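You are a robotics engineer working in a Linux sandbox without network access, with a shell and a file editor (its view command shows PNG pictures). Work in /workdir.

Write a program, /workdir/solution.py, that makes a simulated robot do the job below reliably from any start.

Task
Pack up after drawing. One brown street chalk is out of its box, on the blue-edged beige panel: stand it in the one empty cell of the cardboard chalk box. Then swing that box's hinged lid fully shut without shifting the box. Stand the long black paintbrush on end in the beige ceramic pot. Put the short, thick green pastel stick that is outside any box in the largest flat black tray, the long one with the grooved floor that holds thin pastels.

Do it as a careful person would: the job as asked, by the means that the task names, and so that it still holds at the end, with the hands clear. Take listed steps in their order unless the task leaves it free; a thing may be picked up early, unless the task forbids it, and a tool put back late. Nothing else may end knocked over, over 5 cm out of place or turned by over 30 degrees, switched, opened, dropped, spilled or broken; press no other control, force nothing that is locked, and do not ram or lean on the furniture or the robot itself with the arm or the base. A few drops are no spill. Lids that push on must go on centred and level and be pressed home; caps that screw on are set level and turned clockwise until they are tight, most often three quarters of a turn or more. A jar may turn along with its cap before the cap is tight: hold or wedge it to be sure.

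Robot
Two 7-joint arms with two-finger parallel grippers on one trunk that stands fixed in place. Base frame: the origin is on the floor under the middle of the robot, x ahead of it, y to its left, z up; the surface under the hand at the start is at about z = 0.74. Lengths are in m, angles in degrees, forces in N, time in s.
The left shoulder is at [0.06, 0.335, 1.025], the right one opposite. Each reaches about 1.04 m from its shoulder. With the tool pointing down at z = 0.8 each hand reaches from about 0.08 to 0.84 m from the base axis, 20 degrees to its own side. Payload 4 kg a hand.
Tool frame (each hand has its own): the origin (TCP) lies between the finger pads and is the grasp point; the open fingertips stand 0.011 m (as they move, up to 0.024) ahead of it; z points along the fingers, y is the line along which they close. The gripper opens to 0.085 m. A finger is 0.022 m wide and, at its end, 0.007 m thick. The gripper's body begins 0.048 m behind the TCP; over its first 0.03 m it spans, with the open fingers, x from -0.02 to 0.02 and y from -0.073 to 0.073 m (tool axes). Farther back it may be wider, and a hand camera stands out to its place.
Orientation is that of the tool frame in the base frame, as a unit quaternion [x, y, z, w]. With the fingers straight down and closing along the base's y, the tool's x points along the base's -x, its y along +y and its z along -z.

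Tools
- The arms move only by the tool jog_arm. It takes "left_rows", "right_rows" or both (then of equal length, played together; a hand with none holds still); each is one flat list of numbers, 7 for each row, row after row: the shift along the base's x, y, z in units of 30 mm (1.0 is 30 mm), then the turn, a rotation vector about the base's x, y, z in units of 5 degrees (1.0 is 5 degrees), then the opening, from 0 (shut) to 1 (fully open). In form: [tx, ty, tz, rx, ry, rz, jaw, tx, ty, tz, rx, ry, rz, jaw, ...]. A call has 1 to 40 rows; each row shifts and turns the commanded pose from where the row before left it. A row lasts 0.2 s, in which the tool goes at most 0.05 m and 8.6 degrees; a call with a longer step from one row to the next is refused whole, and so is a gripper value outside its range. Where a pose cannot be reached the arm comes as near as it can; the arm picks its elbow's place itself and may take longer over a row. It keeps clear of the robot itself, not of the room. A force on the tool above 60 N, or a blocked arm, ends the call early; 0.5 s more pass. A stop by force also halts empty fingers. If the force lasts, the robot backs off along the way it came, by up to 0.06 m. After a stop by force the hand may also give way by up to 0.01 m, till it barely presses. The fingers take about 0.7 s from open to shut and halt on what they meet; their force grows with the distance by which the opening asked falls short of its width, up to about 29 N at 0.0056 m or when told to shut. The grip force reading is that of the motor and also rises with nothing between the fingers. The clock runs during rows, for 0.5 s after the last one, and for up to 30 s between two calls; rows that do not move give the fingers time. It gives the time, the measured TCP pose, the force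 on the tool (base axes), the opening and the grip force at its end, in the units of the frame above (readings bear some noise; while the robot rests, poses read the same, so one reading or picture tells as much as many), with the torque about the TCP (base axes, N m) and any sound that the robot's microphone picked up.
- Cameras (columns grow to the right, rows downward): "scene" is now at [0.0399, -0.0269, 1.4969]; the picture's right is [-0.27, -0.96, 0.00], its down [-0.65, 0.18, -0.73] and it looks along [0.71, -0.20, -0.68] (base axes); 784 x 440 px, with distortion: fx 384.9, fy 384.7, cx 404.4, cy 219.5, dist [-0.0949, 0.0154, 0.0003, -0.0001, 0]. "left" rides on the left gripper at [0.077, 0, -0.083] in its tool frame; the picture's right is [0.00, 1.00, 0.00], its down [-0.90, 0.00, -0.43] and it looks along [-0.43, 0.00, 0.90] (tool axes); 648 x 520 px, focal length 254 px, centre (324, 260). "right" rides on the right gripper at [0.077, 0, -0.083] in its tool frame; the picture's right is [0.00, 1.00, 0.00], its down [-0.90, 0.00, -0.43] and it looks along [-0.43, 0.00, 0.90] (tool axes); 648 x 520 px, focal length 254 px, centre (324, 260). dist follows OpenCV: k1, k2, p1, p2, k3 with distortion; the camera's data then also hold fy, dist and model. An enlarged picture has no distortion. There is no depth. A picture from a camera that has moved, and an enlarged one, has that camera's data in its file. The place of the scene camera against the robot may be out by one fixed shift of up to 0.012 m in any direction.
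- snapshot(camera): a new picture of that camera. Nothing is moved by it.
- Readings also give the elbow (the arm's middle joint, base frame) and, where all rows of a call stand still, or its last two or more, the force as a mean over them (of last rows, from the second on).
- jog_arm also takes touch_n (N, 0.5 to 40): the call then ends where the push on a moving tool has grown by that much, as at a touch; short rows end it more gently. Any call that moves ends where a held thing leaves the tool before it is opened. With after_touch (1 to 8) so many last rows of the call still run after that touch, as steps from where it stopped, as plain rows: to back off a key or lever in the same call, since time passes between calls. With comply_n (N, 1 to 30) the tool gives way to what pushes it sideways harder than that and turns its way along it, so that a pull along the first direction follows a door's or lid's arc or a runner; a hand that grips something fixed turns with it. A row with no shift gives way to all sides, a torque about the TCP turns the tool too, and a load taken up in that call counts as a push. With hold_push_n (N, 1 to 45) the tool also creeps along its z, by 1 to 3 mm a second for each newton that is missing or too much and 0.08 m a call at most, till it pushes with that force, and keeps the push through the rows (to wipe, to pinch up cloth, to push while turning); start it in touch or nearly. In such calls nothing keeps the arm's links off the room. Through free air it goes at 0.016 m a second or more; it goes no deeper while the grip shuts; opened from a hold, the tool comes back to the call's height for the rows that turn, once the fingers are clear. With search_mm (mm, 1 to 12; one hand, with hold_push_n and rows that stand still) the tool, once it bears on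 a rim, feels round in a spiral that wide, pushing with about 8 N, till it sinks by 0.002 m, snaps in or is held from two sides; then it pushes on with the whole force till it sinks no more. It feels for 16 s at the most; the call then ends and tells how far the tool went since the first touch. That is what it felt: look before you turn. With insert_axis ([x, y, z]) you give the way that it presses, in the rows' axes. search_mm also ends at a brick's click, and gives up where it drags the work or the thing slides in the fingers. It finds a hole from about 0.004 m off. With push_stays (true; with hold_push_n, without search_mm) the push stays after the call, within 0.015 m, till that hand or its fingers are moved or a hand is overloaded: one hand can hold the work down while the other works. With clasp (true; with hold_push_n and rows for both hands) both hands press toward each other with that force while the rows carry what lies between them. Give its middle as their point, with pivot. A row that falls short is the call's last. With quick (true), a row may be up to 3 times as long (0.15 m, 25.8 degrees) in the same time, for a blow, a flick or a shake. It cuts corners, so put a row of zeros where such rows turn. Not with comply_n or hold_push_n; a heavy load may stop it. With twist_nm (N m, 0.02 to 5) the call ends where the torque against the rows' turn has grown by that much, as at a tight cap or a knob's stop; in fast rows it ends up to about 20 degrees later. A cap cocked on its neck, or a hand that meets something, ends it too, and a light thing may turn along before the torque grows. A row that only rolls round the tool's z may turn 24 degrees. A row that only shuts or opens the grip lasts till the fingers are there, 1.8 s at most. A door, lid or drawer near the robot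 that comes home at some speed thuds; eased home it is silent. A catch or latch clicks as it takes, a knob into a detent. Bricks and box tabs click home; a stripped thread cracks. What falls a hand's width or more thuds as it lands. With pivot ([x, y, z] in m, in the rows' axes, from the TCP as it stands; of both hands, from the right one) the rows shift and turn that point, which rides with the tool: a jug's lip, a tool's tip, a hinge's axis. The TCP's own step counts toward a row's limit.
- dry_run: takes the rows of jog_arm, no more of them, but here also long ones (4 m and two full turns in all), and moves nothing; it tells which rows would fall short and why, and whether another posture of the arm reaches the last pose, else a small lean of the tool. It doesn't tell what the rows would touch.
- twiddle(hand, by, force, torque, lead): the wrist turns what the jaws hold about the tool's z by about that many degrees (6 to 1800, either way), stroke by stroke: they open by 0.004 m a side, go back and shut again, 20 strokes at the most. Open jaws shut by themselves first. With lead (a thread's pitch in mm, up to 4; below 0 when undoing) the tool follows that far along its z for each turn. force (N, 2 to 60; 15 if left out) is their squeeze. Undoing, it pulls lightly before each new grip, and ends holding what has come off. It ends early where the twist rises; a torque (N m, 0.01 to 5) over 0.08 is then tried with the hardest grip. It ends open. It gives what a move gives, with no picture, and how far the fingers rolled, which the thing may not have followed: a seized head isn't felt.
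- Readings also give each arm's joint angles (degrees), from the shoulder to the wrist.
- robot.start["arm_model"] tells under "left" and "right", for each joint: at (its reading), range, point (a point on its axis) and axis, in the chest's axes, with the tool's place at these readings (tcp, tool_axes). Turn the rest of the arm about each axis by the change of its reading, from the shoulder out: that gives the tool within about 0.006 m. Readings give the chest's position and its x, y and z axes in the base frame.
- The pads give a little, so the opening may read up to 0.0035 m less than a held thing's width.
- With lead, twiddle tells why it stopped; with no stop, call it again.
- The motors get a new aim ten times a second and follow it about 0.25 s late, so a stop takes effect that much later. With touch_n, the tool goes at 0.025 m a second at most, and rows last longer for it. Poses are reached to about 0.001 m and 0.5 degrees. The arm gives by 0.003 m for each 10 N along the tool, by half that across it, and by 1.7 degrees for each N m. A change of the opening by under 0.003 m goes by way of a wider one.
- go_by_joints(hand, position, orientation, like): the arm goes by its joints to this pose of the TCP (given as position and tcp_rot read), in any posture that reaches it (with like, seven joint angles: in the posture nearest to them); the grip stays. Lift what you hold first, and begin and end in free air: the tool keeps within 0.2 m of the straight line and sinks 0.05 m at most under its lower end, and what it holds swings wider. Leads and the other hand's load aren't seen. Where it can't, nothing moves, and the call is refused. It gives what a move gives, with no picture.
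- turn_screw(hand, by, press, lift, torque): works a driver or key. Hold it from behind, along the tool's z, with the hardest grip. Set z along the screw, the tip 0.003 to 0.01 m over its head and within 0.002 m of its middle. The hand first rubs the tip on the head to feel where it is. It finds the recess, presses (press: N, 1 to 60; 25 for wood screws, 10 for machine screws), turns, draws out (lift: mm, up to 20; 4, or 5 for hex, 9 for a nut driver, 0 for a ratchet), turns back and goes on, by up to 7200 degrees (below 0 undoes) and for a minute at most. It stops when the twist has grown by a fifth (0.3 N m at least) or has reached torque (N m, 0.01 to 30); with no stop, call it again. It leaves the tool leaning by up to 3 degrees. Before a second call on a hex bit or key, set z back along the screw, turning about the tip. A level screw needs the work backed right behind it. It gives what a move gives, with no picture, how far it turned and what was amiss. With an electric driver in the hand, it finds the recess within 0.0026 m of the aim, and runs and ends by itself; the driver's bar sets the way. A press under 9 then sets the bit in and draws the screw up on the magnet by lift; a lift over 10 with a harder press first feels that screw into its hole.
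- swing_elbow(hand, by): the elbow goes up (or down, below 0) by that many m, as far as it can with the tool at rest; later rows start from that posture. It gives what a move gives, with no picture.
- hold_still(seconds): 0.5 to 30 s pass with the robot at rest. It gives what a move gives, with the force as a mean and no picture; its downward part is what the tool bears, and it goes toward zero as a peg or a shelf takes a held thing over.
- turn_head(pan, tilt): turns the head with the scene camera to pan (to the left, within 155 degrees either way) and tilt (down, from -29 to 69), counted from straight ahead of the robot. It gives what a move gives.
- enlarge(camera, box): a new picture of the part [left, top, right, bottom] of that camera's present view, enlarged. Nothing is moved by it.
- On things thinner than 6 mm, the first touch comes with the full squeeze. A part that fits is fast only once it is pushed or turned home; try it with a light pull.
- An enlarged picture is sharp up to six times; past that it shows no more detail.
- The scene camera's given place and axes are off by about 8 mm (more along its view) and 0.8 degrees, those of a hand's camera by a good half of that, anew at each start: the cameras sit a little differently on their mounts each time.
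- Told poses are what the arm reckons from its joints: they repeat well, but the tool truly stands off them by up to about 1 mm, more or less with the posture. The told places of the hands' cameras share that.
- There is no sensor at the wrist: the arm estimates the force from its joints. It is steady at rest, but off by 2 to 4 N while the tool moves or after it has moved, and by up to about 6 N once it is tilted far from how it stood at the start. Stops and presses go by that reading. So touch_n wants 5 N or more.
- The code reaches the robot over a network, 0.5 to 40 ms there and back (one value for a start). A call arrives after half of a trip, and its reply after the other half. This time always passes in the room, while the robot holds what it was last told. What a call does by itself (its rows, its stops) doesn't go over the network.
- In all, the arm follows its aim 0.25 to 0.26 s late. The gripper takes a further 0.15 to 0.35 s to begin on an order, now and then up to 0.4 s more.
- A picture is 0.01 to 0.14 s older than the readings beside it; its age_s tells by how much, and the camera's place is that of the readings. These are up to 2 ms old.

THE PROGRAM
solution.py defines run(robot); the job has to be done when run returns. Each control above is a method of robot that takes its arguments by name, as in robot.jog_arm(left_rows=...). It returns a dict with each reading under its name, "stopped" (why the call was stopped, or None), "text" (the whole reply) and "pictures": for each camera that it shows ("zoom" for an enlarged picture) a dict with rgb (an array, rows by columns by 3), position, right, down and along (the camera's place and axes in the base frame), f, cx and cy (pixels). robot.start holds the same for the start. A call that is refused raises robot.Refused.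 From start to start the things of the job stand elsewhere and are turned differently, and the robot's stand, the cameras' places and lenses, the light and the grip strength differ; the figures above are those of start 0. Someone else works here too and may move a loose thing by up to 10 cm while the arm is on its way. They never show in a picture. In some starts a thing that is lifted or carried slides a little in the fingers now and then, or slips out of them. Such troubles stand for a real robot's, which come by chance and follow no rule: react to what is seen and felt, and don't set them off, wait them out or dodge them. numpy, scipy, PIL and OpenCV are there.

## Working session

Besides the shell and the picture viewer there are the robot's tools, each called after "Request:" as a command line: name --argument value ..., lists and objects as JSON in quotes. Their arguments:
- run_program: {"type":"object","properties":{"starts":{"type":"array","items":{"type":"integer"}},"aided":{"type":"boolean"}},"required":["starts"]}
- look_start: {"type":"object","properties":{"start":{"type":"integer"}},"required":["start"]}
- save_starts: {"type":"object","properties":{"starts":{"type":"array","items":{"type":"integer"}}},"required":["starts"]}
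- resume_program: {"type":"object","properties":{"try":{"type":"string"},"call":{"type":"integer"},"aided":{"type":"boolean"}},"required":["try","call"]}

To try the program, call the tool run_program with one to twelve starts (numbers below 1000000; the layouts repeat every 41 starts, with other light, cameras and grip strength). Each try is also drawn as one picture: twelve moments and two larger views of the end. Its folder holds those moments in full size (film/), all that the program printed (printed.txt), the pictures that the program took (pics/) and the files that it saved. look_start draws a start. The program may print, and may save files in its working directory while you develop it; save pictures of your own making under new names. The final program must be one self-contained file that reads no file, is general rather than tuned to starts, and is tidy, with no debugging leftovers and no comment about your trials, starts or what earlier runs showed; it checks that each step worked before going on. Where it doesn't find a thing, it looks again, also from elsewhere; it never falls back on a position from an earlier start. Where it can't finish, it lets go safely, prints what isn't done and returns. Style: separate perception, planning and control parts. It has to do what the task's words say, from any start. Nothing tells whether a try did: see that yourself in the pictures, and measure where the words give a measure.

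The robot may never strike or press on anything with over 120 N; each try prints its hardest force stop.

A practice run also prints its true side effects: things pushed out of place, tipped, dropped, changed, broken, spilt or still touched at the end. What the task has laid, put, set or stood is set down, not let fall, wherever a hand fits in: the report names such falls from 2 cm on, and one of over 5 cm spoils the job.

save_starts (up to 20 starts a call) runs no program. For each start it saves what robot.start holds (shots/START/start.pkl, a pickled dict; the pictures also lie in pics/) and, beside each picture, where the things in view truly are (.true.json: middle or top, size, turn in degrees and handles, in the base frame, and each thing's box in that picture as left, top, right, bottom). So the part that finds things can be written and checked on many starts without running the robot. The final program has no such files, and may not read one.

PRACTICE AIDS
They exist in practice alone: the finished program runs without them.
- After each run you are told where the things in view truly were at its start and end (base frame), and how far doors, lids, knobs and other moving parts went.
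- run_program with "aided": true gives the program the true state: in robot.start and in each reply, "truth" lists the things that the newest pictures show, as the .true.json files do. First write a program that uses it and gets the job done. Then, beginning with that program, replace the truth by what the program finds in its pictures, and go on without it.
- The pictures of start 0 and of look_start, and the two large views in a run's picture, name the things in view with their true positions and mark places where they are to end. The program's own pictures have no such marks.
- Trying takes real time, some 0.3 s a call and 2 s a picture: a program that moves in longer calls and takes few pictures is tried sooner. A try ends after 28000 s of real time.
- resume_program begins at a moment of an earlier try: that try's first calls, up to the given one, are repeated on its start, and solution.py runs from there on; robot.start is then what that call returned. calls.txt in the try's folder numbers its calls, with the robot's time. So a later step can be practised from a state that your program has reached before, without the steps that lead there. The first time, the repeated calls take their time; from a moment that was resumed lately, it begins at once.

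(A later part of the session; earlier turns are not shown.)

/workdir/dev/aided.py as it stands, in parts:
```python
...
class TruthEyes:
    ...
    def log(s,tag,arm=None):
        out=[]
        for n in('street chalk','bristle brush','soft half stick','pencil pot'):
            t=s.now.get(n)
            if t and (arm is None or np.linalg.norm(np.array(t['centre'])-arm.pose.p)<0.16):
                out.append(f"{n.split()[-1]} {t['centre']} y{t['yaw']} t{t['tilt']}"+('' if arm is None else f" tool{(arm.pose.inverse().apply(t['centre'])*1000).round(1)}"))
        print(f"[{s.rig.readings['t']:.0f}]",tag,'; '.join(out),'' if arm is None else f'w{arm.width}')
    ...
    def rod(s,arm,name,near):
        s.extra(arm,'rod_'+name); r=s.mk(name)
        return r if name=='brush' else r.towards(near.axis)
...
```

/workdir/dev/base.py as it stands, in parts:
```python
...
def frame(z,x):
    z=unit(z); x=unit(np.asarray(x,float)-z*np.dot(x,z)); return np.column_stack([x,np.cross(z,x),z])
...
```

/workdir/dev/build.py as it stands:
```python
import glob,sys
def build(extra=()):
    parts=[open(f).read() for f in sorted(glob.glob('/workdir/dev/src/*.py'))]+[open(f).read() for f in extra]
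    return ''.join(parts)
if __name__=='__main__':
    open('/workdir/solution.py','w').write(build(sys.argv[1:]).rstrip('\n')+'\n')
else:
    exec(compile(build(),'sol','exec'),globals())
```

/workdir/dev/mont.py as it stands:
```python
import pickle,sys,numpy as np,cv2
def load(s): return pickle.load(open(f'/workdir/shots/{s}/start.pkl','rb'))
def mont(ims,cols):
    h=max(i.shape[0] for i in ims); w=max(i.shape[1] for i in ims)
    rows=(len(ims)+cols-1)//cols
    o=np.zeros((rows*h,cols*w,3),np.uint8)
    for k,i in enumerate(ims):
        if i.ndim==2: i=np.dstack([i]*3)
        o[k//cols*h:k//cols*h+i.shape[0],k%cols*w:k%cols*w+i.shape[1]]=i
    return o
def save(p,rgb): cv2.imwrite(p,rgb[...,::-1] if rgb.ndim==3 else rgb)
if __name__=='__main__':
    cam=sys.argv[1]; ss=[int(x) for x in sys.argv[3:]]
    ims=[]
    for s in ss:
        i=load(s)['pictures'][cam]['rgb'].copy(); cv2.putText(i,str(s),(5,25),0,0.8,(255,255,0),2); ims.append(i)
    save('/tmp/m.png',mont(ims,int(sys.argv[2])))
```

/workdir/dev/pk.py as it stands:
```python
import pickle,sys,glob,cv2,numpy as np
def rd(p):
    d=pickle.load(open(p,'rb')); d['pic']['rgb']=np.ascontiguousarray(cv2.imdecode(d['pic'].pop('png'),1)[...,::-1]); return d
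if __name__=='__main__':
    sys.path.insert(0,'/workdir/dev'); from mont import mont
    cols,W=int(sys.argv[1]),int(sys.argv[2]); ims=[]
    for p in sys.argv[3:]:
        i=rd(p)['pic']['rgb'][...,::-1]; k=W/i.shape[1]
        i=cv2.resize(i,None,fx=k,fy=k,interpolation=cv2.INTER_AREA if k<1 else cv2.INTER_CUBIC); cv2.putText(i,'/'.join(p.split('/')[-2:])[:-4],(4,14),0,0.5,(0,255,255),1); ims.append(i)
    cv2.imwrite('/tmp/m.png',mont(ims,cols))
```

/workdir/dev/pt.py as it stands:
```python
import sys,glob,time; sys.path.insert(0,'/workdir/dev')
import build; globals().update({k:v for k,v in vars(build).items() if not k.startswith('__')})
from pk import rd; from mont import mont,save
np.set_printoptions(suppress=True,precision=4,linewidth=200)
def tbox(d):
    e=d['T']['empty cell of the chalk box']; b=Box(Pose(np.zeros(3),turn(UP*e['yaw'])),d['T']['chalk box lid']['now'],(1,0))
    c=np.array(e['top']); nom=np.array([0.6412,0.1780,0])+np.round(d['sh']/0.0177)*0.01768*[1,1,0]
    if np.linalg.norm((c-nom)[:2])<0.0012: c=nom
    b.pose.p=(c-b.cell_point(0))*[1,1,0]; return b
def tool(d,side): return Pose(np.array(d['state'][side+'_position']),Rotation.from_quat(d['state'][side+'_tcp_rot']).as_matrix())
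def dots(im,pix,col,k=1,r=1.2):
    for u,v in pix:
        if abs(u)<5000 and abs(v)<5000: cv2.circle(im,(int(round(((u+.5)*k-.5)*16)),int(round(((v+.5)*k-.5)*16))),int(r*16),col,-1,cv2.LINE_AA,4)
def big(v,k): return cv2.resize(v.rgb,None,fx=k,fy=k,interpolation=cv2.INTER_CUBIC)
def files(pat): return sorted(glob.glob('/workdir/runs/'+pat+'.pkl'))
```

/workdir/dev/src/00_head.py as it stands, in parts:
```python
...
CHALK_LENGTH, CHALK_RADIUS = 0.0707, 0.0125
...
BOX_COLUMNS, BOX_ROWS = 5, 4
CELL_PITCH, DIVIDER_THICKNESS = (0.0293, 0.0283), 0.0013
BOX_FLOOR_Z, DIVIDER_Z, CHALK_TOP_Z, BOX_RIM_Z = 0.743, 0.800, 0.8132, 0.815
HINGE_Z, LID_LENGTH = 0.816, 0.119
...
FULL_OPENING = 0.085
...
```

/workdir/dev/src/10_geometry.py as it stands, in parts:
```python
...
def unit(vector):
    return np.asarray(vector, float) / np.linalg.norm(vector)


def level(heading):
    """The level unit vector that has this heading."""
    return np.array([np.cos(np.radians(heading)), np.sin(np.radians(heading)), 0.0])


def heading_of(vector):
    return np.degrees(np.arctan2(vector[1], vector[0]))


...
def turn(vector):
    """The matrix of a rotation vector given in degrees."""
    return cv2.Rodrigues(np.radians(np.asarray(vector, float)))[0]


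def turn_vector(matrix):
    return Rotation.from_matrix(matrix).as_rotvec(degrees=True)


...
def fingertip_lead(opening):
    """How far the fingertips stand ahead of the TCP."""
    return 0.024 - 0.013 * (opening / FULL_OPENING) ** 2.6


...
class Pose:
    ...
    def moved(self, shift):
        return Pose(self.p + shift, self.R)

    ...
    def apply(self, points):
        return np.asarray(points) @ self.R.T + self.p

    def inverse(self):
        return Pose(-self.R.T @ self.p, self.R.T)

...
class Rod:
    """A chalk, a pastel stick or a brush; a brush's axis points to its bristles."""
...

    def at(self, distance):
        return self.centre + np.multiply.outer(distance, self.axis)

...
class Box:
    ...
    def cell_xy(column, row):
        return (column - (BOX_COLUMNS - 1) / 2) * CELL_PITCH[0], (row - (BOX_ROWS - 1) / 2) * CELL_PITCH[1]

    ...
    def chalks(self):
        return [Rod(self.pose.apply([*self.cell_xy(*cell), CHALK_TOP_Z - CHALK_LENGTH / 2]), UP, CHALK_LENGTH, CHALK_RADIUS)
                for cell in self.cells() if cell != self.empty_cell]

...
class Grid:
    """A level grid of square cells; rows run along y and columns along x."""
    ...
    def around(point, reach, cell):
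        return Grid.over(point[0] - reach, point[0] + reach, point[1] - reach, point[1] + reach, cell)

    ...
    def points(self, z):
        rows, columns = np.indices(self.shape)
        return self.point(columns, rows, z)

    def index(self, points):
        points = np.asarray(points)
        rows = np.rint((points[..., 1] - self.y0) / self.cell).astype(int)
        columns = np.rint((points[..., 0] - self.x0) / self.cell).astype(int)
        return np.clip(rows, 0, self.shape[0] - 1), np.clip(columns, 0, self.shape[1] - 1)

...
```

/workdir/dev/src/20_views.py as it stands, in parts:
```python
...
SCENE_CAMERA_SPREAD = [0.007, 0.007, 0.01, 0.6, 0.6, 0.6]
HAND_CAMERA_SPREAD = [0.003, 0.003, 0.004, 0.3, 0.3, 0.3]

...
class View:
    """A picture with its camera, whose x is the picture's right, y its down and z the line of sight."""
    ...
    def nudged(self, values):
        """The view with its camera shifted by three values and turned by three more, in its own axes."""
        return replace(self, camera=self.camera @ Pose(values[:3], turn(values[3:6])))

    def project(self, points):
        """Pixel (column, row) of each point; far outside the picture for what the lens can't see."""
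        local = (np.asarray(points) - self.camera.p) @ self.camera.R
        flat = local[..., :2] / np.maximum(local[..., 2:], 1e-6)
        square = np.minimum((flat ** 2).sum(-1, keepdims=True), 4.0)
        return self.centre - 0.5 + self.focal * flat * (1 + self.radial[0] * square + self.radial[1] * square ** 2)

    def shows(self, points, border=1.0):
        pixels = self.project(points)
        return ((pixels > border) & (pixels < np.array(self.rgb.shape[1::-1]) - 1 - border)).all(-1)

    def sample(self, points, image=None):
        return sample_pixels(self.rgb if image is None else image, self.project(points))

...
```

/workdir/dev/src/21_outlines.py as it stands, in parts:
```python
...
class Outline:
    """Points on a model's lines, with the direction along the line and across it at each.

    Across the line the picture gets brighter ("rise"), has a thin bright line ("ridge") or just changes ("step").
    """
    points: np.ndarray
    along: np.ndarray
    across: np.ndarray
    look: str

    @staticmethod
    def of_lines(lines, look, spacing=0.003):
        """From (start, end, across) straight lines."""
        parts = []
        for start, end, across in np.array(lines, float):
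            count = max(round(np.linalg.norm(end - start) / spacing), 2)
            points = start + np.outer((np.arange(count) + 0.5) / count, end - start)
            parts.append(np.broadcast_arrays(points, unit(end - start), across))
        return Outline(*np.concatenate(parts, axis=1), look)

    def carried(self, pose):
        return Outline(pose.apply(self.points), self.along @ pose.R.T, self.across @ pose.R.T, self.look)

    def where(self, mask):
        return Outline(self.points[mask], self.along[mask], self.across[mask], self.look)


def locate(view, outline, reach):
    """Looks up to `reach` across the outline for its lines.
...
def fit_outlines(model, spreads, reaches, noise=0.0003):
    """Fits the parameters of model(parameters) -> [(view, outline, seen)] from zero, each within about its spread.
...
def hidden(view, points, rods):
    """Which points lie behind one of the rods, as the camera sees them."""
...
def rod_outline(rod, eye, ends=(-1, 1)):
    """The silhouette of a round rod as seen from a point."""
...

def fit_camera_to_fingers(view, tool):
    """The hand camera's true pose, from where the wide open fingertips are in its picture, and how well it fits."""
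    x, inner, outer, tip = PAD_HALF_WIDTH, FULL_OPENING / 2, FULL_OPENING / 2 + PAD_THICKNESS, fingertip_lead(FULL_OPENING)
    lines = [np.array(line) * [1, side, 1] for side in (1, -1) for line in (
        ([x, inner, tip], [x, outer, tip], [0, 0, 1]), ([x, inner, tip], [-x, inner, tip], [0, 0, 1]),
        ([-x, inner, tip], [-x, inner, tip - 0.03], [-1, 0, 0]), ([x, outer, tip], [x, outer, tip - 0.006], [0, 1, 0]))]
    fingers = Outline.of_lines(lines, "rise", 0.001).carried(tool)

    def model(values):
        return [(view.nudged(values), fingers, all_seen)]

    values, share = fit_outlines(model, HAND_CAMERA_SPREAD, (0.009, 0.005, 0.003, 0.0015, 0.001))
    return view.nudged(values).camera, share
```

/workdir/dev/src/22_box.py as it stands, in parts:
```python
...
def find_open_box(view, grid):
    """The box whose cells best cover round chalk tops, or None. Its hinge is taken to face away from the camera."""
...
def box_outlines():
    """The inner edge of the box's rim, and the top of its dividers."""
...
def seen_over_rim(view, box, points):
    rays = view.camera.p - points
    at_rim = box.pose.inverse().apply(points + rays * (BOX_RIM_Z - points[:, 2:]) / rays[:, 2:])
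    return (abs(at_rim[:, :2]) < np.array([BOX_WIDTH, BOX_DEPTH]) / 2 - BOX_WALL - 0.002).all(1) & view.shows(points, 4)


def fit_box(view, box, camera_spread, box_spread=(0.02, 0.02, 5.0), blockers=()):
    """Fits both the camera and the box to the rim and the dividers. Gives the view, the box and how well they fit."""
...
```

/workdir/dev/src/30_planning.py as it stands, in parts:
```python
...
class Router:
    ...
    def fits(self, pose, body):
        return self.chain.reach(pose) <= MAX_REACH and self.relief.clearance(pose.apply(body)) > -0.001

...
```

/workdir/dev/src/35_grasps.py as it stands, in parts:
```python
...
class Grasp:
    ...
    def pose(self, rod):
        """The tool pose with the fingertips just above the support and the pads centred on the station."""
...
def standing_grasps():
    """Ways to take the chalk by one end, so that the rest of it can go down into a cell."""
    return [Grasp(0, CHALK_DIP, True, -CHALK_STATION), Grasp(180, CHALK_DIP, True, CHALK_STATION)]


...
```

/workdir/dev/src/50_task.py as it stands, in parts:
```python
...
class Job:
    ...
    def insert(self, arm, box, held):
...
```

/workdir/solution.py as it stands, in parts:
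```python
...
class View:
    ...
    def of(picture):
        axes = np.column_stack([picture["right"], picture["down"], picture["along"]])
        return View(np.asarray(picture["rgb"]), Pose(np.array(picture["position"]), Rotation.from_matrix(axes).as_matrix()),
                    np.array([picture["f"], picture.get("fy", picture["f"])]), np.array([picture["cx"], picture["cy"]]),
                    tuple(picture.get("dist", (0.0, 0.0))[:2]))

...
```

View /tmp/m.png

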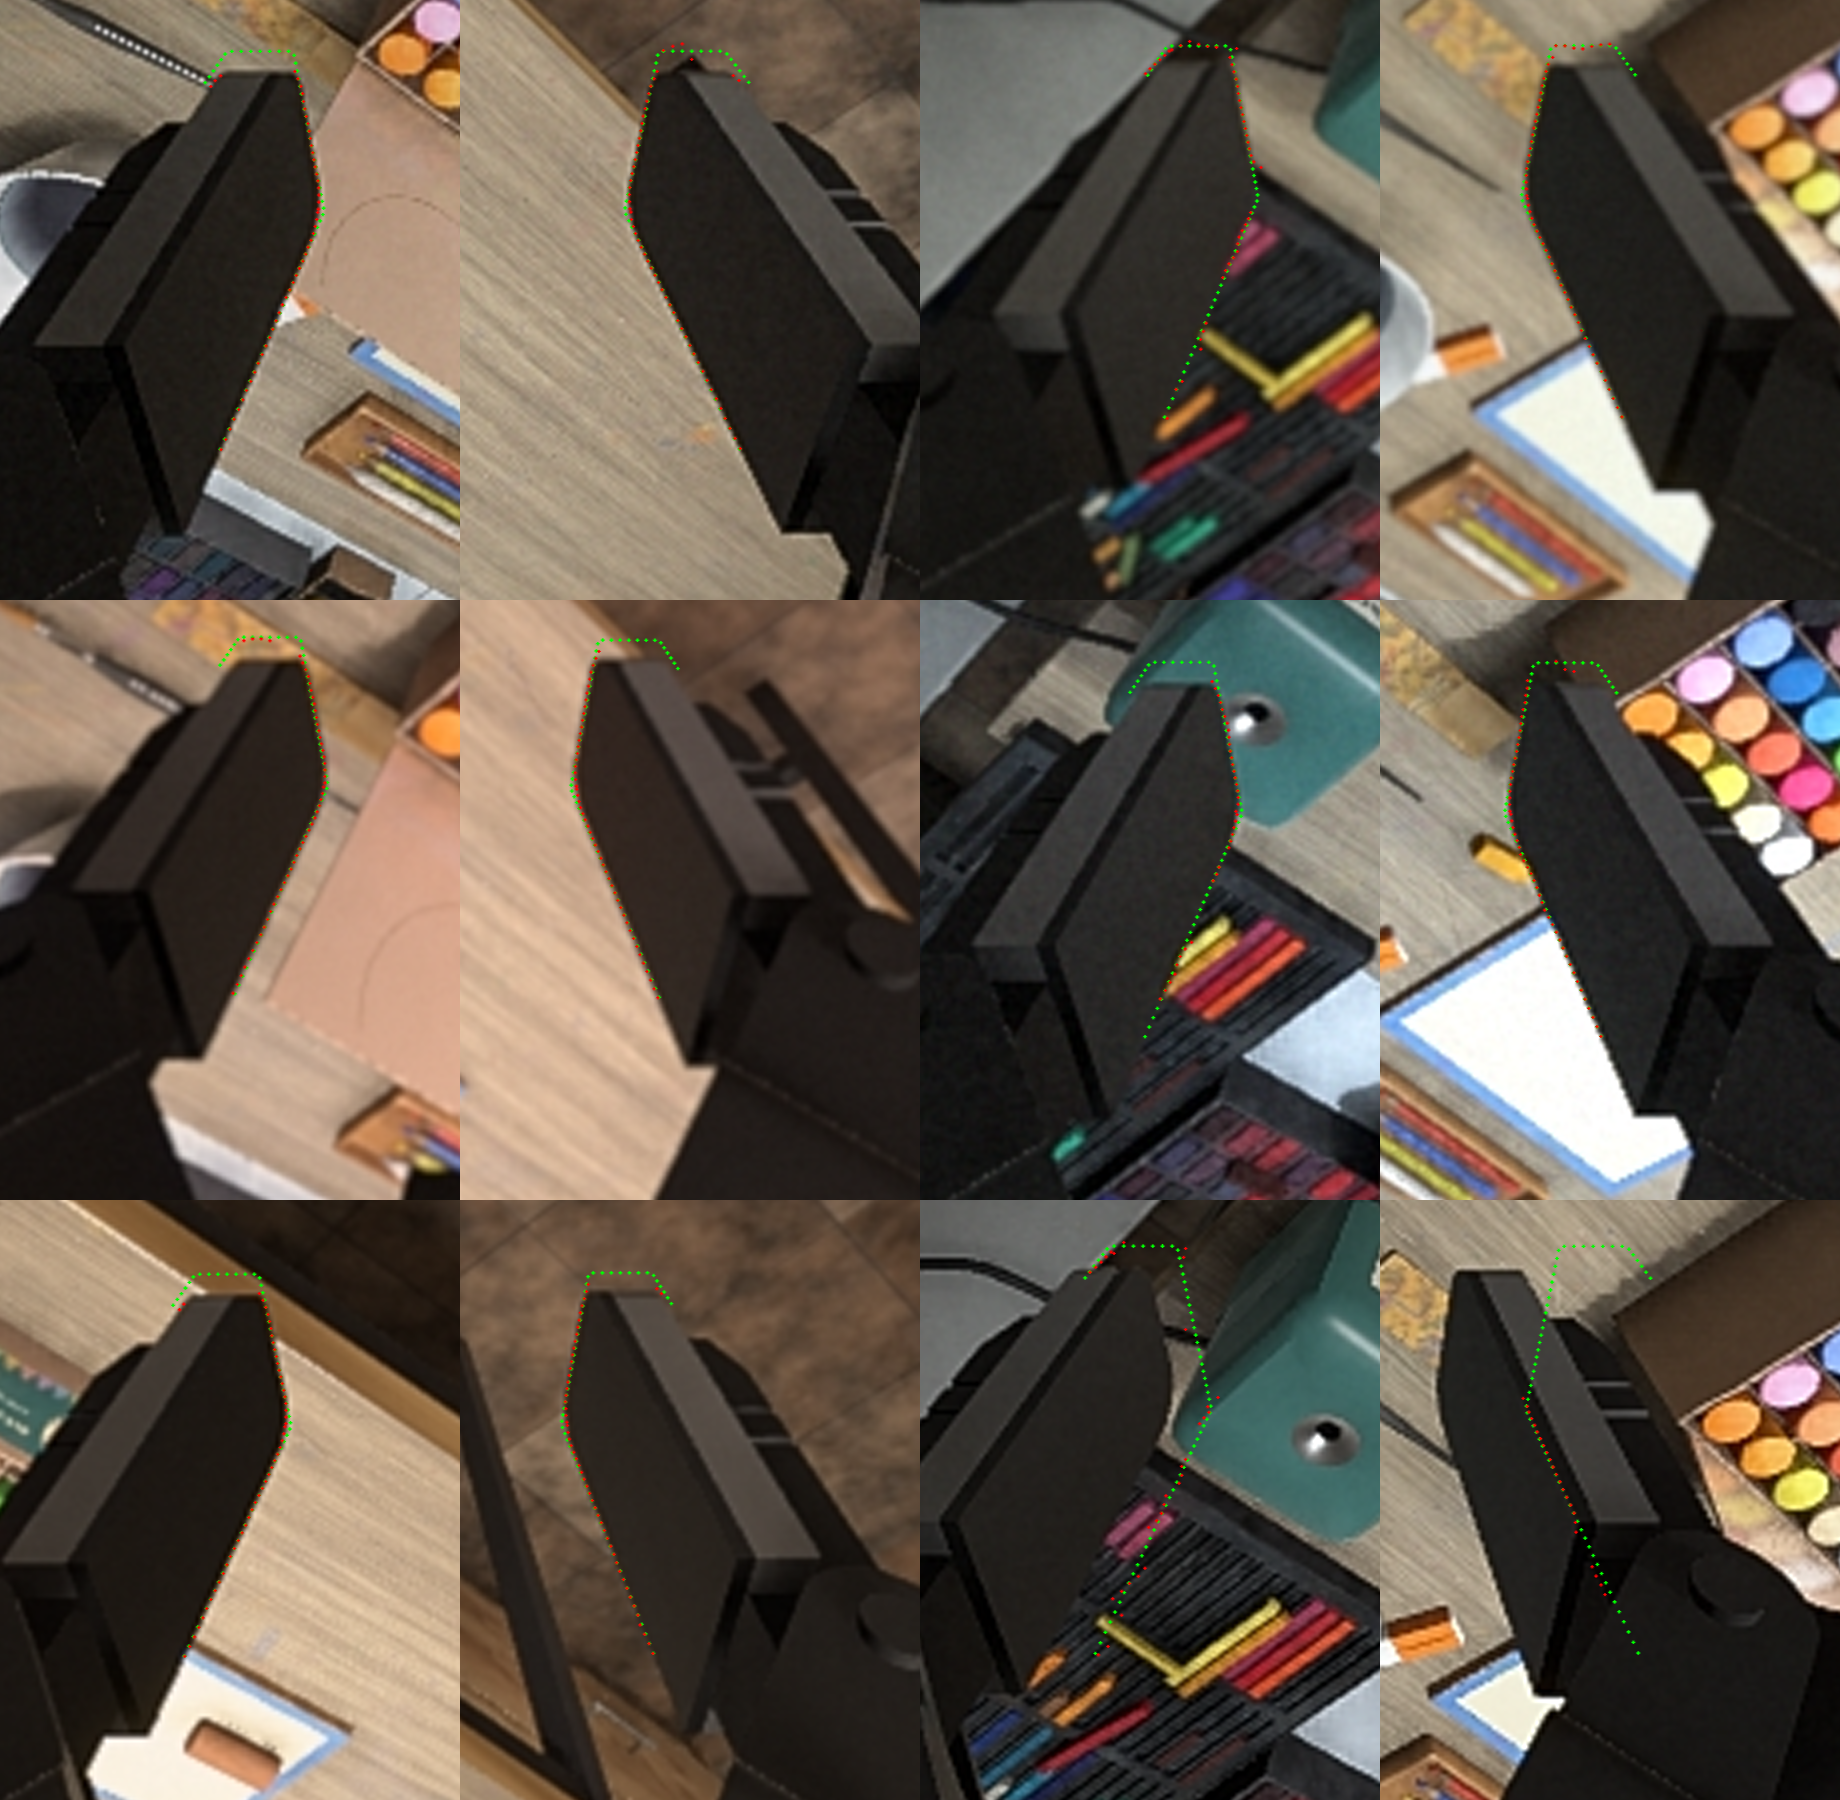

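```bash
cd /workdir/dev; cat > /tmp/t4.py <<'E'
import sys; sys.path.insert(0,'/workdir/dev')
from pt import *
from mont import load
# free image-space fit of the finger silhouette: 3 corners a finger, by coarse search then lines
def lines(x1,x0,inner,outer,tip):
    return [np.array(line) * [1, q, 1] for q in (1, -1) for line in (
        ([x1, inner, tip], [x1, outer, tip], [0, 0, 1]), ([x1-.001, inner, tip], [x0+.002, inner, tip], [0, 0, 1]),
        ([x0, inner, tip-.003], [x0, inner, tip - 0.032], [-1, 0, 0]), ([x1, outer, tip], [x1, outer, tip - 0.009], [0, 1, 0]))]
def coarse(v,o):
    g=cv2.GaussianBlur(np.log(v.rgb.mean(2).astype(np.float32)+10),(0,0),1.2)
    t=np.arange(-12,12.1,1.5)*1e-3; S=np.array(list(itertools.product(t,t,t)))
    a=v.sample((o.points+0.0015*o.across)[None]-S[:,None],g); b=v.sample((o.points-0.0015*o.across)[None]-S[:,None],g)
    return S[np.clip(a-b,-1,1).mean(1).argmax()]
for hw,tip in((0.011,0.011),(0.0095,0.011),(0.0095,0.009),(0.009,0.011)):
  out=[]
  for s in range(30):
    d=load(s)
    for side in('left',):
        v=View.of(d['pictures'][side]); T=tool({'state':d},side)
        o=Outline.of_lines(lines(hw,-hw,0.0425,0.0495,tip),'rise',0.001).carried(T)
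        v1=replace(v,camera=v.camera.moved(coarse(v,o)))
        def model(x): return [(v1.nudged(x),Outline(np.array([0]),0,0,0) and Outline.of_lines(lines(hw,-hw,0.0425,0.0495,tip),'rise',0.001).carried(T),all_seen)]
        x,sh=fit_outlines(model,HAND_CAMERA_SPREAD,(0.002,0.0015,0.001)); v2=v1.nudged(x)
        px,n,c=locate(v2,o,0.002); m=((px-v2.project(o.points))*n).sum(1)*1000; m[c<0.35]=np.nan
        k=len(m)//2; L=[len(Outline.of_lines([l],'rise',0.001).points) for l in lines(hw,-hw,0.0425,0.0495,tip)]; parts=np.split(m,np.cumsum(L)[:-1])
        out.append([*(T.R.T@(v2.camera.p-v.camera.p))*1000,sh,*[np.nanmedian(p) for p in parts]])
  out=np.array(out); np.set_printoptions(precision=2); print(hw,tip,np.nanmean(out,0),np.nanstd(out,0)[:4],out[:,3].min())
E
python3 /tmp/t4.py 2>&1 | grep -v -i warn
```

```text
  out.append([*(T.R.T@(v2.camera.p-v.camera.p))*1000,sh,*[np.nanmedian(p) for p in parts]])
0.011 0.011 [-1.36  0.43  0.8   0.77  0.13 -0.   -0.    0.    0.74  0.03 -0.02 -0.92] [2.74 2.64 4.5  0.04] 0.6875
0.0095 0.011 [ 0.08  0.42  0.72  0.84  0.15 -0.06  0.04  1.3   0.04 -0.01  0.03  1.13] [2.74 2.65 4.5  0.02] 0.7786885245901639
0.0095 0.009 [ 0.08  0.42 -1.28  0.84  0.15 -0.06  0.04  1.3   0.04 -0.01  0.03  1.13] [2.73 2.65 4.51 0.02] 0.7786885245901639
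0.009 0.011 [ 0.34  0.3   0.85  0.74  0.9  -0.09 -0.01  1.6   0.83 -0.05  0.04  1.72] [2.64 2.66 4.69 0.04] 0.6
```

```bash
cd /workdir/dev; python3 - <<'E'
p='src/21_outlines.py'; s=open(p).read()
s=s[:s.index("def fit_camera_to_fingers")]
s+='''def finger_outline():
    """The silhouette of the wide open fingertips as the hand's camera sees them, in the tool frame."""
    x, inner, outer, tip = 0.0094, FULL_OPENING / 2, FULL_OPENING / 2 + 0.0082, fingertip_lead(FULL_OPENING)
    lines = (([x, inner, tip], [x, outer, tip], [0, 0, 1]),
             ([x - 0.001, inner, tip], [0.002 - x, inner, tip], [0, 0, 1]),
             ([-x, inner, tip - 0.003], [-x, inner, tip - 0.032], [-1, 0, 0]),
             ([x, outer, tip], [x, outer, tip - 0.009], [0, 1, 0]))
    return Outline.of_lines([np.array(line) * [1, side, 1] for side in (1, -1) for line in lines], "rise", 0.001)


def fit_camera_to_fingers(view, tool):
    """The view with the hand's camera where the wide open fingertips show it to be, and how well they fit."""
    fingers = finger_outline().carried(tool)
    light = cv2.GaussianBlur(np.log(view.rgb.mean(2, dtype=np.float32) + 10), (0, 0), 1.2)
    ticks = np.arange(-0.0135, 0.014, 0.0015)
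    shifts = np.array(list(itertools.product(ticks, repeat=3)))[:, None]
    outside, inside = (view.sample(fingers.points + side * fingers.across - shifts, light) for side in (0.0015, -0.0015))
    rough = replace(view, camera=view.camera.moved(shifts[np.clip(outside - inside, -1, 1).mean(1).argmax(), 0]))
    values, share = fit_outlines(lambda values: [(rough.nudged(values), fingers, all_seen)],
                                 HAND_CAMERA_SPREAD, (0.002, 0.0015, 0.001))
    return rough.nudged(values), share


'''
open(p,'w').write(s)
p='src/20_views.py'; s=open(p).read()
s=s.replace("HAND_CAMERA_SPREAD = [0.003, 0.003, 0.004, 0.3, 0.3, 0.3]","HAND_CAMERA_SPREAD = [0.003, 0.003, 0.005, 0.3, 0.3, 0.3]")
open(p,'w').write(s)
E
cat > /tmp/t3.py <<'E'
import sys; sys.path.insert(0,'/workdir/dev')
from pt import *
for f in files('011*/0[28]_*')+files('011*/1[0124]_*'):
    d=rd(f); v=View.of(d['pic']); v2,sh=fit_camera_to_fingers(v,tool(d,'left')); fix=v.camera.inverse()@v2.camera
    print(f[-22:],round(sh,2),fix.p*1000,turn_vector(fix.R),v.camera.R@fix.p*1000)
    if '08_' in f: F=fix
V=[]
for f in files('011*/09_*')+files('011*/2[0134]_*')+files('011*/0[45]_*'):
    d=rd(f); v=View.of(d['pic']); b=tbox(d); t0=time.time(); hand='left' in f
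    if hand: v=replace(v,camera=v.camera@F)
    b0=find_open_box(v,Grid.around(b.middle,0.16,0.0012)); t1=time.time()
    b0.empty_cell=(1,0)
    v2,b2,sh=fit_box(v,b0,np.array(HAND_CAMERA_SPREAD)*[.2,.2,.2,1,1,1] if hand else SCENE_CAMERA_SPREAD)
    c=v.camera.inverse()@v2.camera
    print(f[-22:],(b0.pose.p-b.pose.p)*1000,heading_of(b0.back),round(sh,2),(b2.pose.p-b.pose.p)*1000,heading_of(b2.back).round(2),c.p*1000,turn_vector(c.R),round(t1-t0,1))
    V.append((v2,b2))
# shape
import build
def shape(x):
    X,Y,dz,px,py=0.073+x[0],0.056+x[1],0.8025+x[2],0.0293+x[3],0.0283+x[4]
    rim = [line for side in (-1, 1) for line in (([-X, side * Y, BOX_RIM_Z], [X, side * Y, BOX_RIM_Z], [0, side, 0]),([side * X, -Y, BOX_RIM_Z], [side * X, Y, BOX_RIM_Z], [side, 0, 0]))]
    dv=[([a*px,-.056,dz],[a*px,.056,dz],[1,0,0]) for a in(-1.5,-.5,.5,1.5)]+[([-.073,a*py,dz],[.073,a*py,dz],[0,1,0]) for a in(-1,0,1)]
    return Outline.of_lines(rim,'rise',0.00301),Outline.of_lines(dv,'ridge',0.002)
VV=V[:5]
def model(x):
    r,dv=shape(x[:5]); out=[]
    for i,(v,b) in enumerate(VV):
        m=v.nudged(x[5+6*i:11+6*i])
        out+=[(m,r.carried(b.pose),all_seen),(m,dv.carried(b.pose),lambda m,l,b=b:seen_over_rim(m,b,l.points)&~hidden(m,l.points,b.chalks()))]
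    return out
x,sh=fit_outlines(model,[3e-4,3e-4,2e-3,1e-5,2e-4]+[.003,.003,.003,.3,.3,.3]*len(VV),(0.002,0.0015,0.001,0.001))
print(x[:5]*1000,sh)
E
python3 /tmp/t3.py
```

```text
art0/02_start_left.pkl 0.91 [-2.1645  1.3273  4.9256] [-0.0606  0.0782  0.0752] [ 3.3165 -2.1681 -3.8742]
start0/08_box_left.pkl 0.78 [-2.2444  0.983   5.2013] [-0.0529  0.0864  0.0809] [ 1.7778 -4.9566 -2.3082]
/10_rod_chalk_left.pkl 0.91 [-2.4564  0.4929  5.3419] [-0.0443  0.0406  0.0469] [ 3.7113 -0.1891 -4.5829]
/11_rod_chalk_left.pkl 0.73 [-2.1612  1.5641  6.316 ] [-0.0234 -0.0508 -0.1513] [ 3.2867 -0.2447 -6.0123]
0/12_at_chalk_left.pkl 0.38 [-2.9229 -4.1366 -0.3127] [-0.0141 -0.02   -0.0444] [ 4.3053 -0.1456  2.6824]
/14_rod_chalk_left.pkl 0.88 [-2.6893  0.3865  3.9141] [-0.062   0.0486  0.0706] [ 3.3152  0.4634 -3.3907]
tart0/09_box_leftZ.pkl [-1.6  0.8  0. ] -44.000000000000014 0.78 [-0.4916 -0.6115  0.    ] -45.45 [ 0.0002  0.1516 -0.3178] [0.0226 0.0107 0.0053] 0.2
rt0/20_hover_leftZ.pkl [-2.8  0.8  0. ] -46.000000000000014 0.67 [-1.3982 -0.5169  0.    ] -45.37 [ 0.0053  0.6284 -0.9959] [ 0.1353 -0.0971 -0.1644] 0.1
t0/21_hover_sceneZ.pkl [-16.  -14.8   0. ] -44.000000000000014 0.65 [-5.3018 -9.5276  0.    ] -45.19 [ 0.902  -0.6539 -4.4462] [ 0.3652 -0.1779  0.2054] 0.1
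rt0/23_hover_leftZ.pkl [-1.6 -1.6  0. ] -46.000000000000014 0.62 [-1.3504 -0.6641  0.    ] -45.41 [-0.0006  0.7664 -1.1935] [ 0.1028 -0.1231 -0.2144] 0.1
t0/24_hover_sceneZ.pkl [-17.2 -14.8   0. ] -46.000000000000014 0.62 [-6.1103 -9.0263  0.    ] -45.19 [ 0.972  -1.0348 -5.2654] [ 0.2954 -0.1885  0.2644] 0.1
0/04_survey_sceneZ.pkl [-17.2 -13.6   0. ] -44.000000000000014 0.54 [-7.1589 -8.3473  0.    ] -45.47 [ 0.8836 -3.6304 -9.8819] [ 0.1188 -0.1531  0.1746] 0.1
rt0/05_tile_sceneZ.pkl [-17.2 -13.6   0. ] -44.000000000000014 0.65 [-7.0623 -7.7935  0.    ] -45.24 [ 0.9521 -1.8327 -6.4598] [ 0.1836 -0.2412  0.2811] 0.1Traceback (most recent call last):
  File "/tmp/t3.py", line 31, in <module>
    x,sh=fit_outlines(model,[3e-4,3e-4,2e-3,1e-5,2e-4]+[.003,.003,.003,.3,.3,.3]*len(VV),(0.002,0.0015,0.001,0.001))
         ~~~~~~~~~~~~^^^^^^^^^^^^^^^^^^^^^^^^^^^^^^^^^^^^^^^^^^^^^^^^^^^^^^^^^^^^^^^^^^^^^^^^^^^^^^^^^^^^^^^^^^^^^^^
  File "sol", line 366, in fit_outlines
  File "sol", line 361, in misses
ValueError: operands could not be broadcast together with shapes (170,2) (172,2) 
```

```bash
cd /workdir/dev; python3 - <<'E'
s=open('/tmp/t3.py').read()
s=s.replace("'rise',0.00301)","'rise',0.0031)").replace("X,Y,dz","X,Y,dz")
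s=s.replace("    return Outline.of_lines(rim,'rise',0.0031),","    r0=box_outlines()[0]; r0.points=r0.points*[X/0.073,Y/0.056,1]\n    return r0,")
s+='''
ims=[]
for v,o,seen in model(x):
    if o.look=='rise': im=big(v,1.4); ims.append(im)
    o=o.where(seen(v,o)); px,n,c=locate(v,o,0.001); dots(im,v.project(o.points),(0,255,0),1.4); dots(im,px[c>0.35],(255,0,0),1.4,0.8)
save('/tmp/m.png',mont([ims[0],ims[3],ims[2],ims[4]],2))
'''
open('/tmp/t3.py','w').write(s)
E
python3 /tmp/t3.py | tail -1
```

```text
[-0.0961  0.0694  0.382  -0.0001 -0.137 ] 0.8514285714285714
```

View /tmp/m.png

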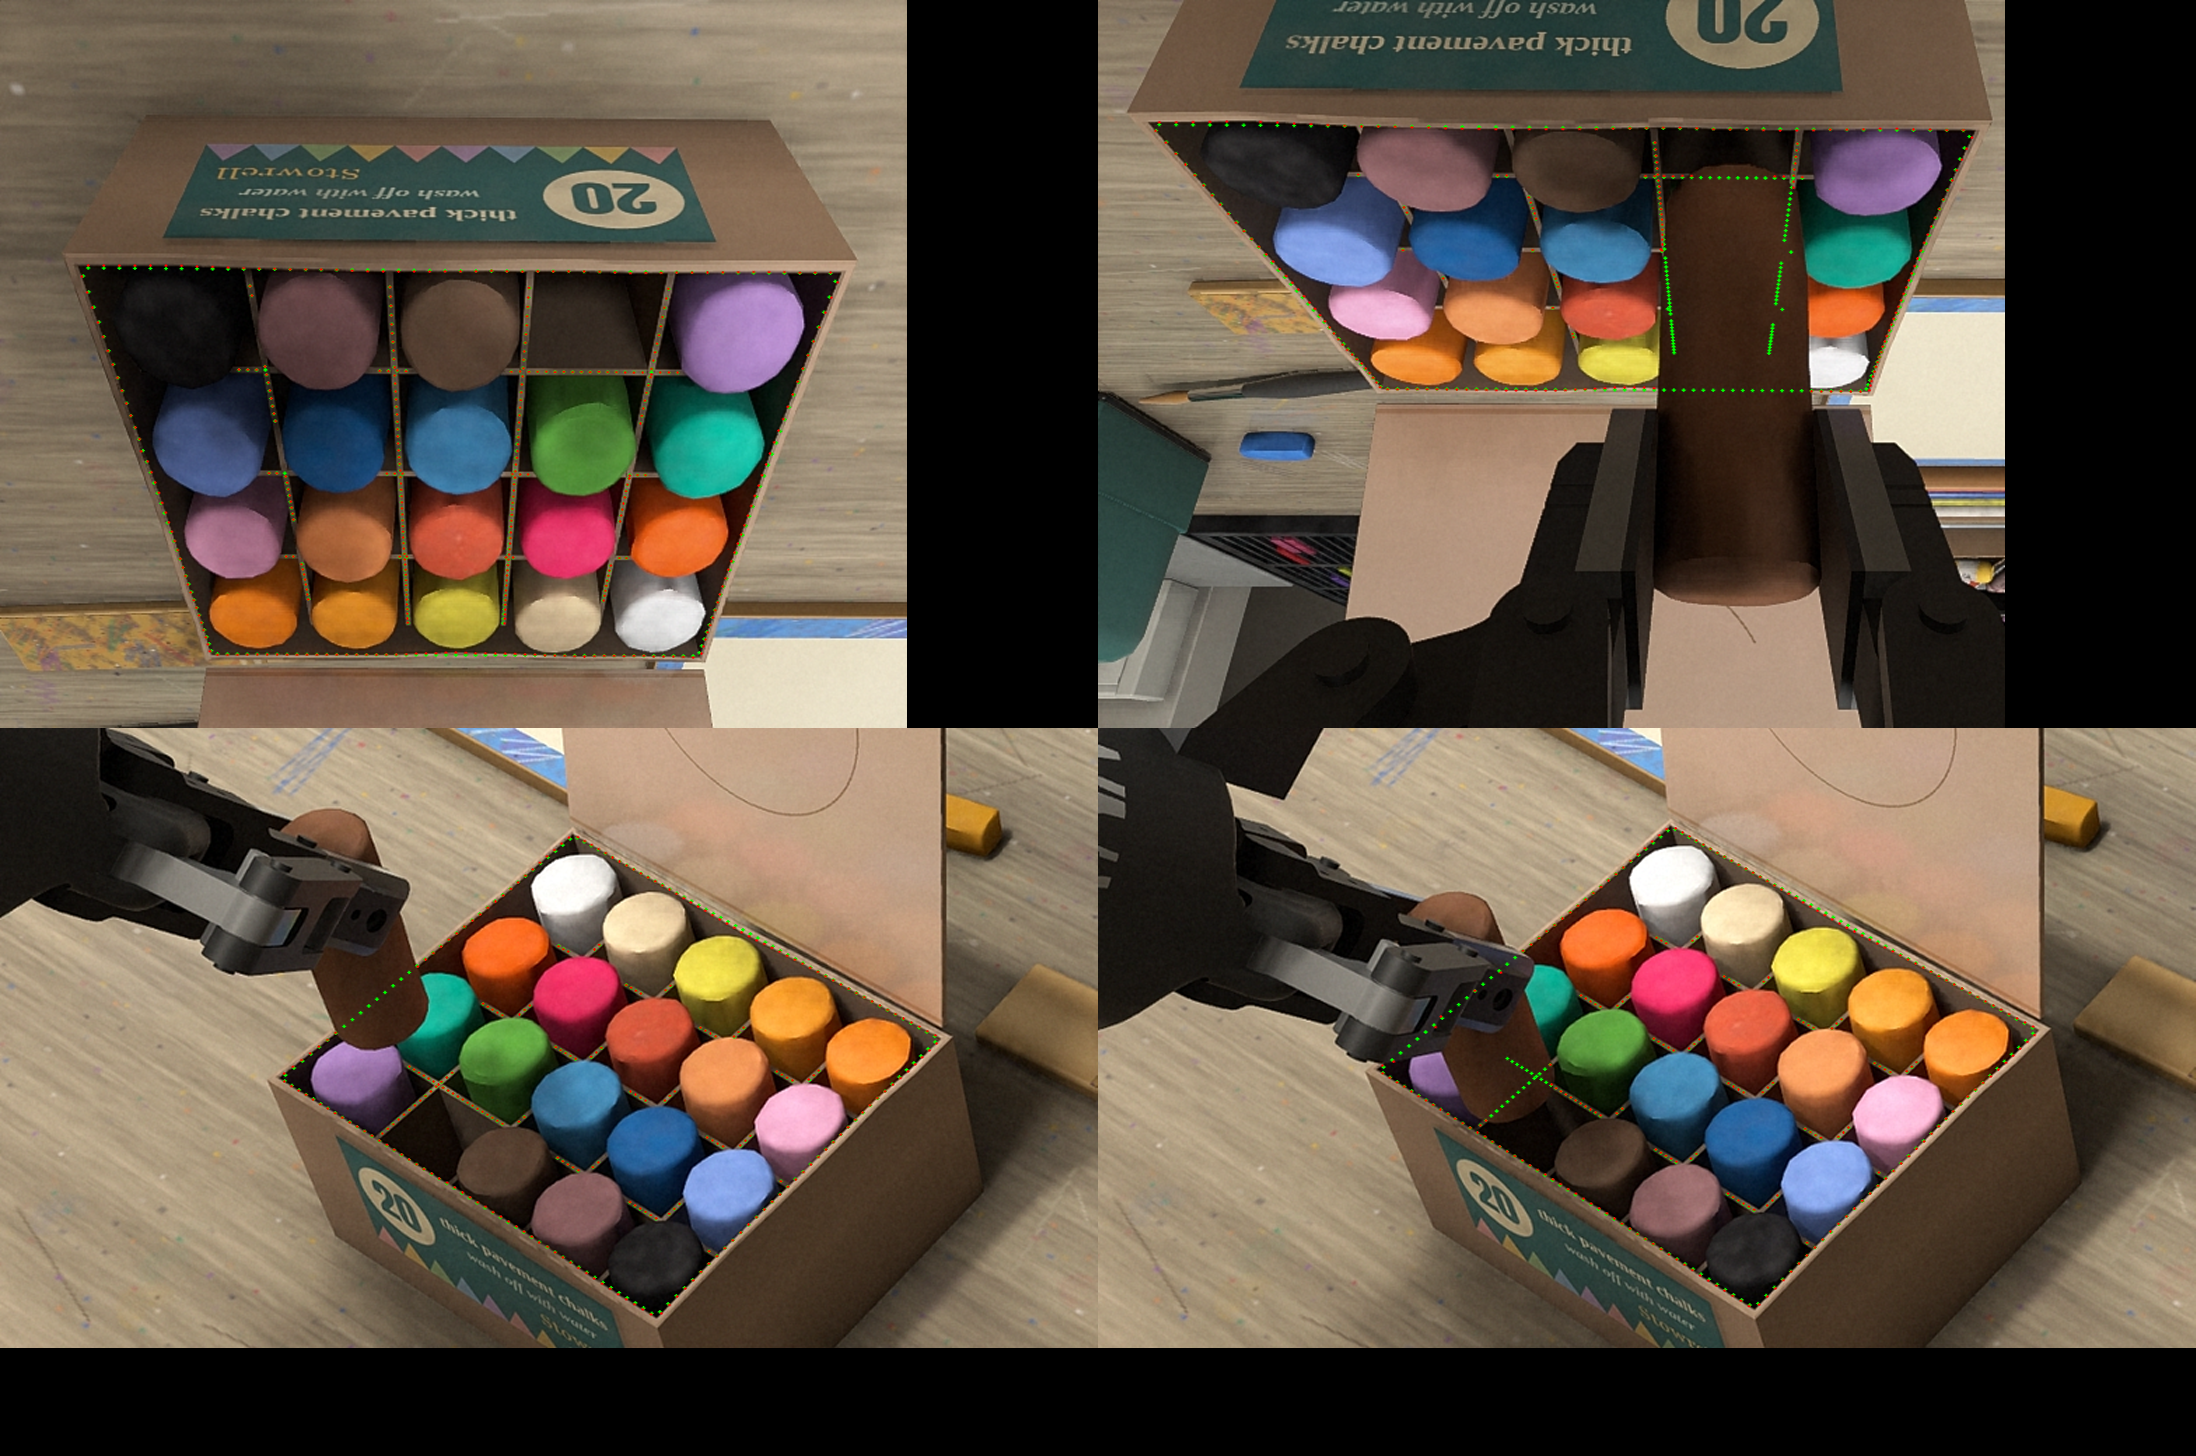

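```bash
cd /workdir/dev; python3 - <<'E'
p='src/00_head.py'; s=open(p).read()
s=s.replace("(0.0293, 0.0283), 0.0013","(0.0293, 0.0282), 0.0013").replace("0.743, 0.800, 0.8132, 0.815","0.743, 0.8029, 0.8132, 0.815")
open(p,'w').write(s)
p='src/21_outlines.py'; s=open(p).read()
s=s.replace("def finger_outline():",'''def finger_blockers(tool, opening):
    """Rods that stand for the fingers and their links where these hide something."""
    half, lead = opening / 2, fingertip_lead(opening)
    limbs = [([0, half + 0.011, lead], [0, half + 0.011, lead - 0.04], 0.0105),
             ([0, half + 0.02, lead - 0.03], [0, 0.055, -0.08], 0.019)]
    return [Rod.between(*tool.apply(np.array([a, b]) * [1, side, 1]), radius) for a, b, radius in limbs for side in (1, -1)]


def fit_rod(views, rod, spreads, blockers=(), reaches=(0.004, 0.002, 0.0012, 0.001)):
    """Fits a round rod's place and direction to its silhouettes. Gives the rod and how well it fits."""
    def placed(values):
        return replace(rod, centre=rod.centre + values[:3], axis=turn(values[3:]) @ rod.axis)

    def seen(view, outline):
        return view.shows(outline.points, 4) & ~hidden(view, outline.points, blockers)

    values, share = fit_outlines(lambda values: [(view, rod_outline(placed(values), view.camera.p), seen) for view in views],
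                                 spreads, reaches)
    return placed(values), share


def finger_outline():''')
open(p,'w').write(s)
p='src/10_geometry.py'; s=open(p).read()
s=s.replace('''    def at(self, distance):''','''    @staticmethod
    def between(start, end, radius):
        return Rod((start + end) / 2, unit(end - start), np.linalg.norm(end - start), radius)

    def at(self, distance):''')
open(p,'w').write(s)
E
cat > /tmp/t5.py <<'E'
import sys; sys.path.insert(0,'/workdir/dev')
from pt import *
d=rd(files('011*/08_*')[0]); v=View.of(d['pic']); F=v.camera.inverse()@fit_camera_to_fingers(v,tool(d,'left'))[0].camera
ims=[]
for fs in (files('011*/2[01]_*'),files('011*/2[34]_*')):
    V=[]; d=rd(fs[0]); T=tool(d,'left'); b=tbox(d)
    c=Rod(np.array([0.8,0,.7525]),level(0),CHALK_LENGTH,CHALK_RADIUS); held=c.carried(standing_grasps()[0].pose(c).inverse()); rod=held.carried(T)
    bl=finger_blockers(T,0.025)
    for f in fs:
        d=rd(f); v=View.of(d['pic']); hand='left' in f
        if hand: v=replace(v,camera=v.camera@F)
        b0=find_open_box(v,Grid.around(b.middle,0.16,0.0012)); b0.empty_cell=(1,0)
        v2,b2,sh=fit_box(v,b0,np.array(HAND_CAMERA_SPREAD)*[.3,.3,.3,1,1,1] if hand else SCENE_CAMERA_SPREAD,blockers=[rod,*bl])
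        if hand: B=b2
        V.append(replace(v2,camera=B.pose@b2.pose.inverse()@v2.camera)); print(sh)
    for vs in (V,V[:1]):
        r,sh=fit_rod(vs,rod,[.003]*3+[3]*3,bl)
        h=r.carried(T.inverse()); print(round(sh,2),'held',h.centre*1000,h.axis,'nominal',held.centre*1000,held.axis,'foot',(B.pose.inverse().apply(r.at(r.length/2))-[*B.cell_xy(1,0),BOX_RIM_Z])*1000,np.degrees(B.pose.R.T@r.axis)[:2])
        if vs is V:
          for v in V:
            o=rod_outline(r,v.camera.p); m=~hidden(v,o.points,bl); px,n,c=locate(v,o,0.0015); print(np.where(m&(c>.35),((px-v.project(o.points))*n).sum(1)*1000,np.nan).round(1))
            im=big(v,2); dots(im,v.project(o.points[m]),(0,255,0),2); dots(im,px[m&(c>0.35)],(255,0,0),2); u,w=(v.project(r.centre)*2).astype(int); ims.append(im[max(w-420,0):w+420,max(u-230,0):u+230])
save('/tmp/m.png',mont(ims,4))
E
python3 /tmp/t5.py
```

```text
0.9588014981273408
0.9777777777777777
0.75 held [10.8781  0.5852 33.0622] [0.5594 0.0023 0.8289] nominal [ 9.5838  0.     34.2022] [0.5736 0.     0.8192] foot [-0.5745 -0.9389 40.4162] [-0.4901  0.86  ]
[-0.1 -0.1 -0.1 -0.1 -0.  -0.1 -0.  -0.1  0.  -0.1 -0.1 -0.1 -0.1 -0.1 -0.  -0.   0.   0.1  0.1 -0.1 -0.  -0.1 -0.1 -0.2  nan  nan  nan  nan  nan  nan  nan  0.7 -0.2 -0.5 -0.5 -0.5 -0.4 -0.2 -0.1
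  0.   0.2  0.2  0.2  0.1  0.  -0.  -0.  -0.1 -0.5 -0.   0.1  0.2  0.3  0.2  0.1  0.   0.1  0.1 -0.1  0.2  0.4 -0.8  nan  nan  nan  nan -1.1 -0.5 -1.  -1.5]
[ nan  nan  nan  nan  nan  nan  nan  nan  nan  nan  nan  nan  nan  nan  nan  nan  nan  nan  nan  nan  nan -0.3 -0.3 -0.4  nan  nan  nan  nan  nan  nan  nan  nan  nan  nan  nan  nan  nan  nan  nan
  nan  nan  nan  nan -0.1 -0.  -0.  -0.   0.   nan  nan  nan  nan -0.9 -0.7 -0.4 -0.3 -0.2  0.   0.   nan  0.7  0.6  nan  0.7  0.6  nan  nan  nan  nan  nan]
0.89 held [ 9.1931  0.4839 34.4498] [0.5757 0.0074 0.8176] nominal [ 9.5838  0.     34.2022] [0.5736 0.     0.8192] foot [-0.6636  0.5358 40.2392] [-0.7737 -0.2773]
0.9435897435897436
0.948
0.74 held [10.266  -0.0237 34.0834] [0.5273 0.0129 0.8496] nominal [ 9.5838  0.     34.2022] [0.5736 0.     0.8192] foot [-1.5869  1.0397  5.8302] [-0.7954  3.2995]
[ nan  nan  nan  nan  nan  nan -0.6 -0.5  0.  -0.1 -0.  -0.   0.   0.1  0.2  0.2  0.3  0.4  1.1  1.2  0.8  0.5  0.5  0.5  0.1  0.   0.   nan  nan -0.1 -0.1  1.1  0.8  0.  -0.1 -0.1 -0.1  0.   0.2
  0.3  0.3  0.4  0.5  0.4  0.2  0.2  0.2  0.1 -0.1  0.   0.1  0.2  0.1 -0.  -0.1  0.   0.  -0.1 -0.4  0.4  0.4 -0.5 -0.5 -0.8 -0.9 -0.7 -0.9 -0.8  0.2 -0.5]
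[ 0.2  nan  nan  nan  nan  nan  nan  nan  nan  nan  nan  nan  nan  nan  nan  nan  nan  nan  nan  nan  nan  nan  1.1  0.6  nan  nan  nan  nan  nan  nan  nan  nan  nan  nan  nan  nan  nan  nan  nan
  nan  nan  nan  nan  nan  nan  nan  nan  nan  nan  nan  nan -0.7  0.6 -0.2 -0.2 -0.1 -0.1 -0.2 -0.1  0.   nan  nan -0.9  nan  nan -1.3 -1.  -0.5 -0.   0.3]
0.85 held [ 8.8882  0.0444 35.1473] [ 0.5603 -0.0034  0.8283] nominal [ 9.5838  0.     34.2022] [0.5736 0.     0.8192] foot [-1.0822  1.3953  5.6972] [0.158  1.0583]
```

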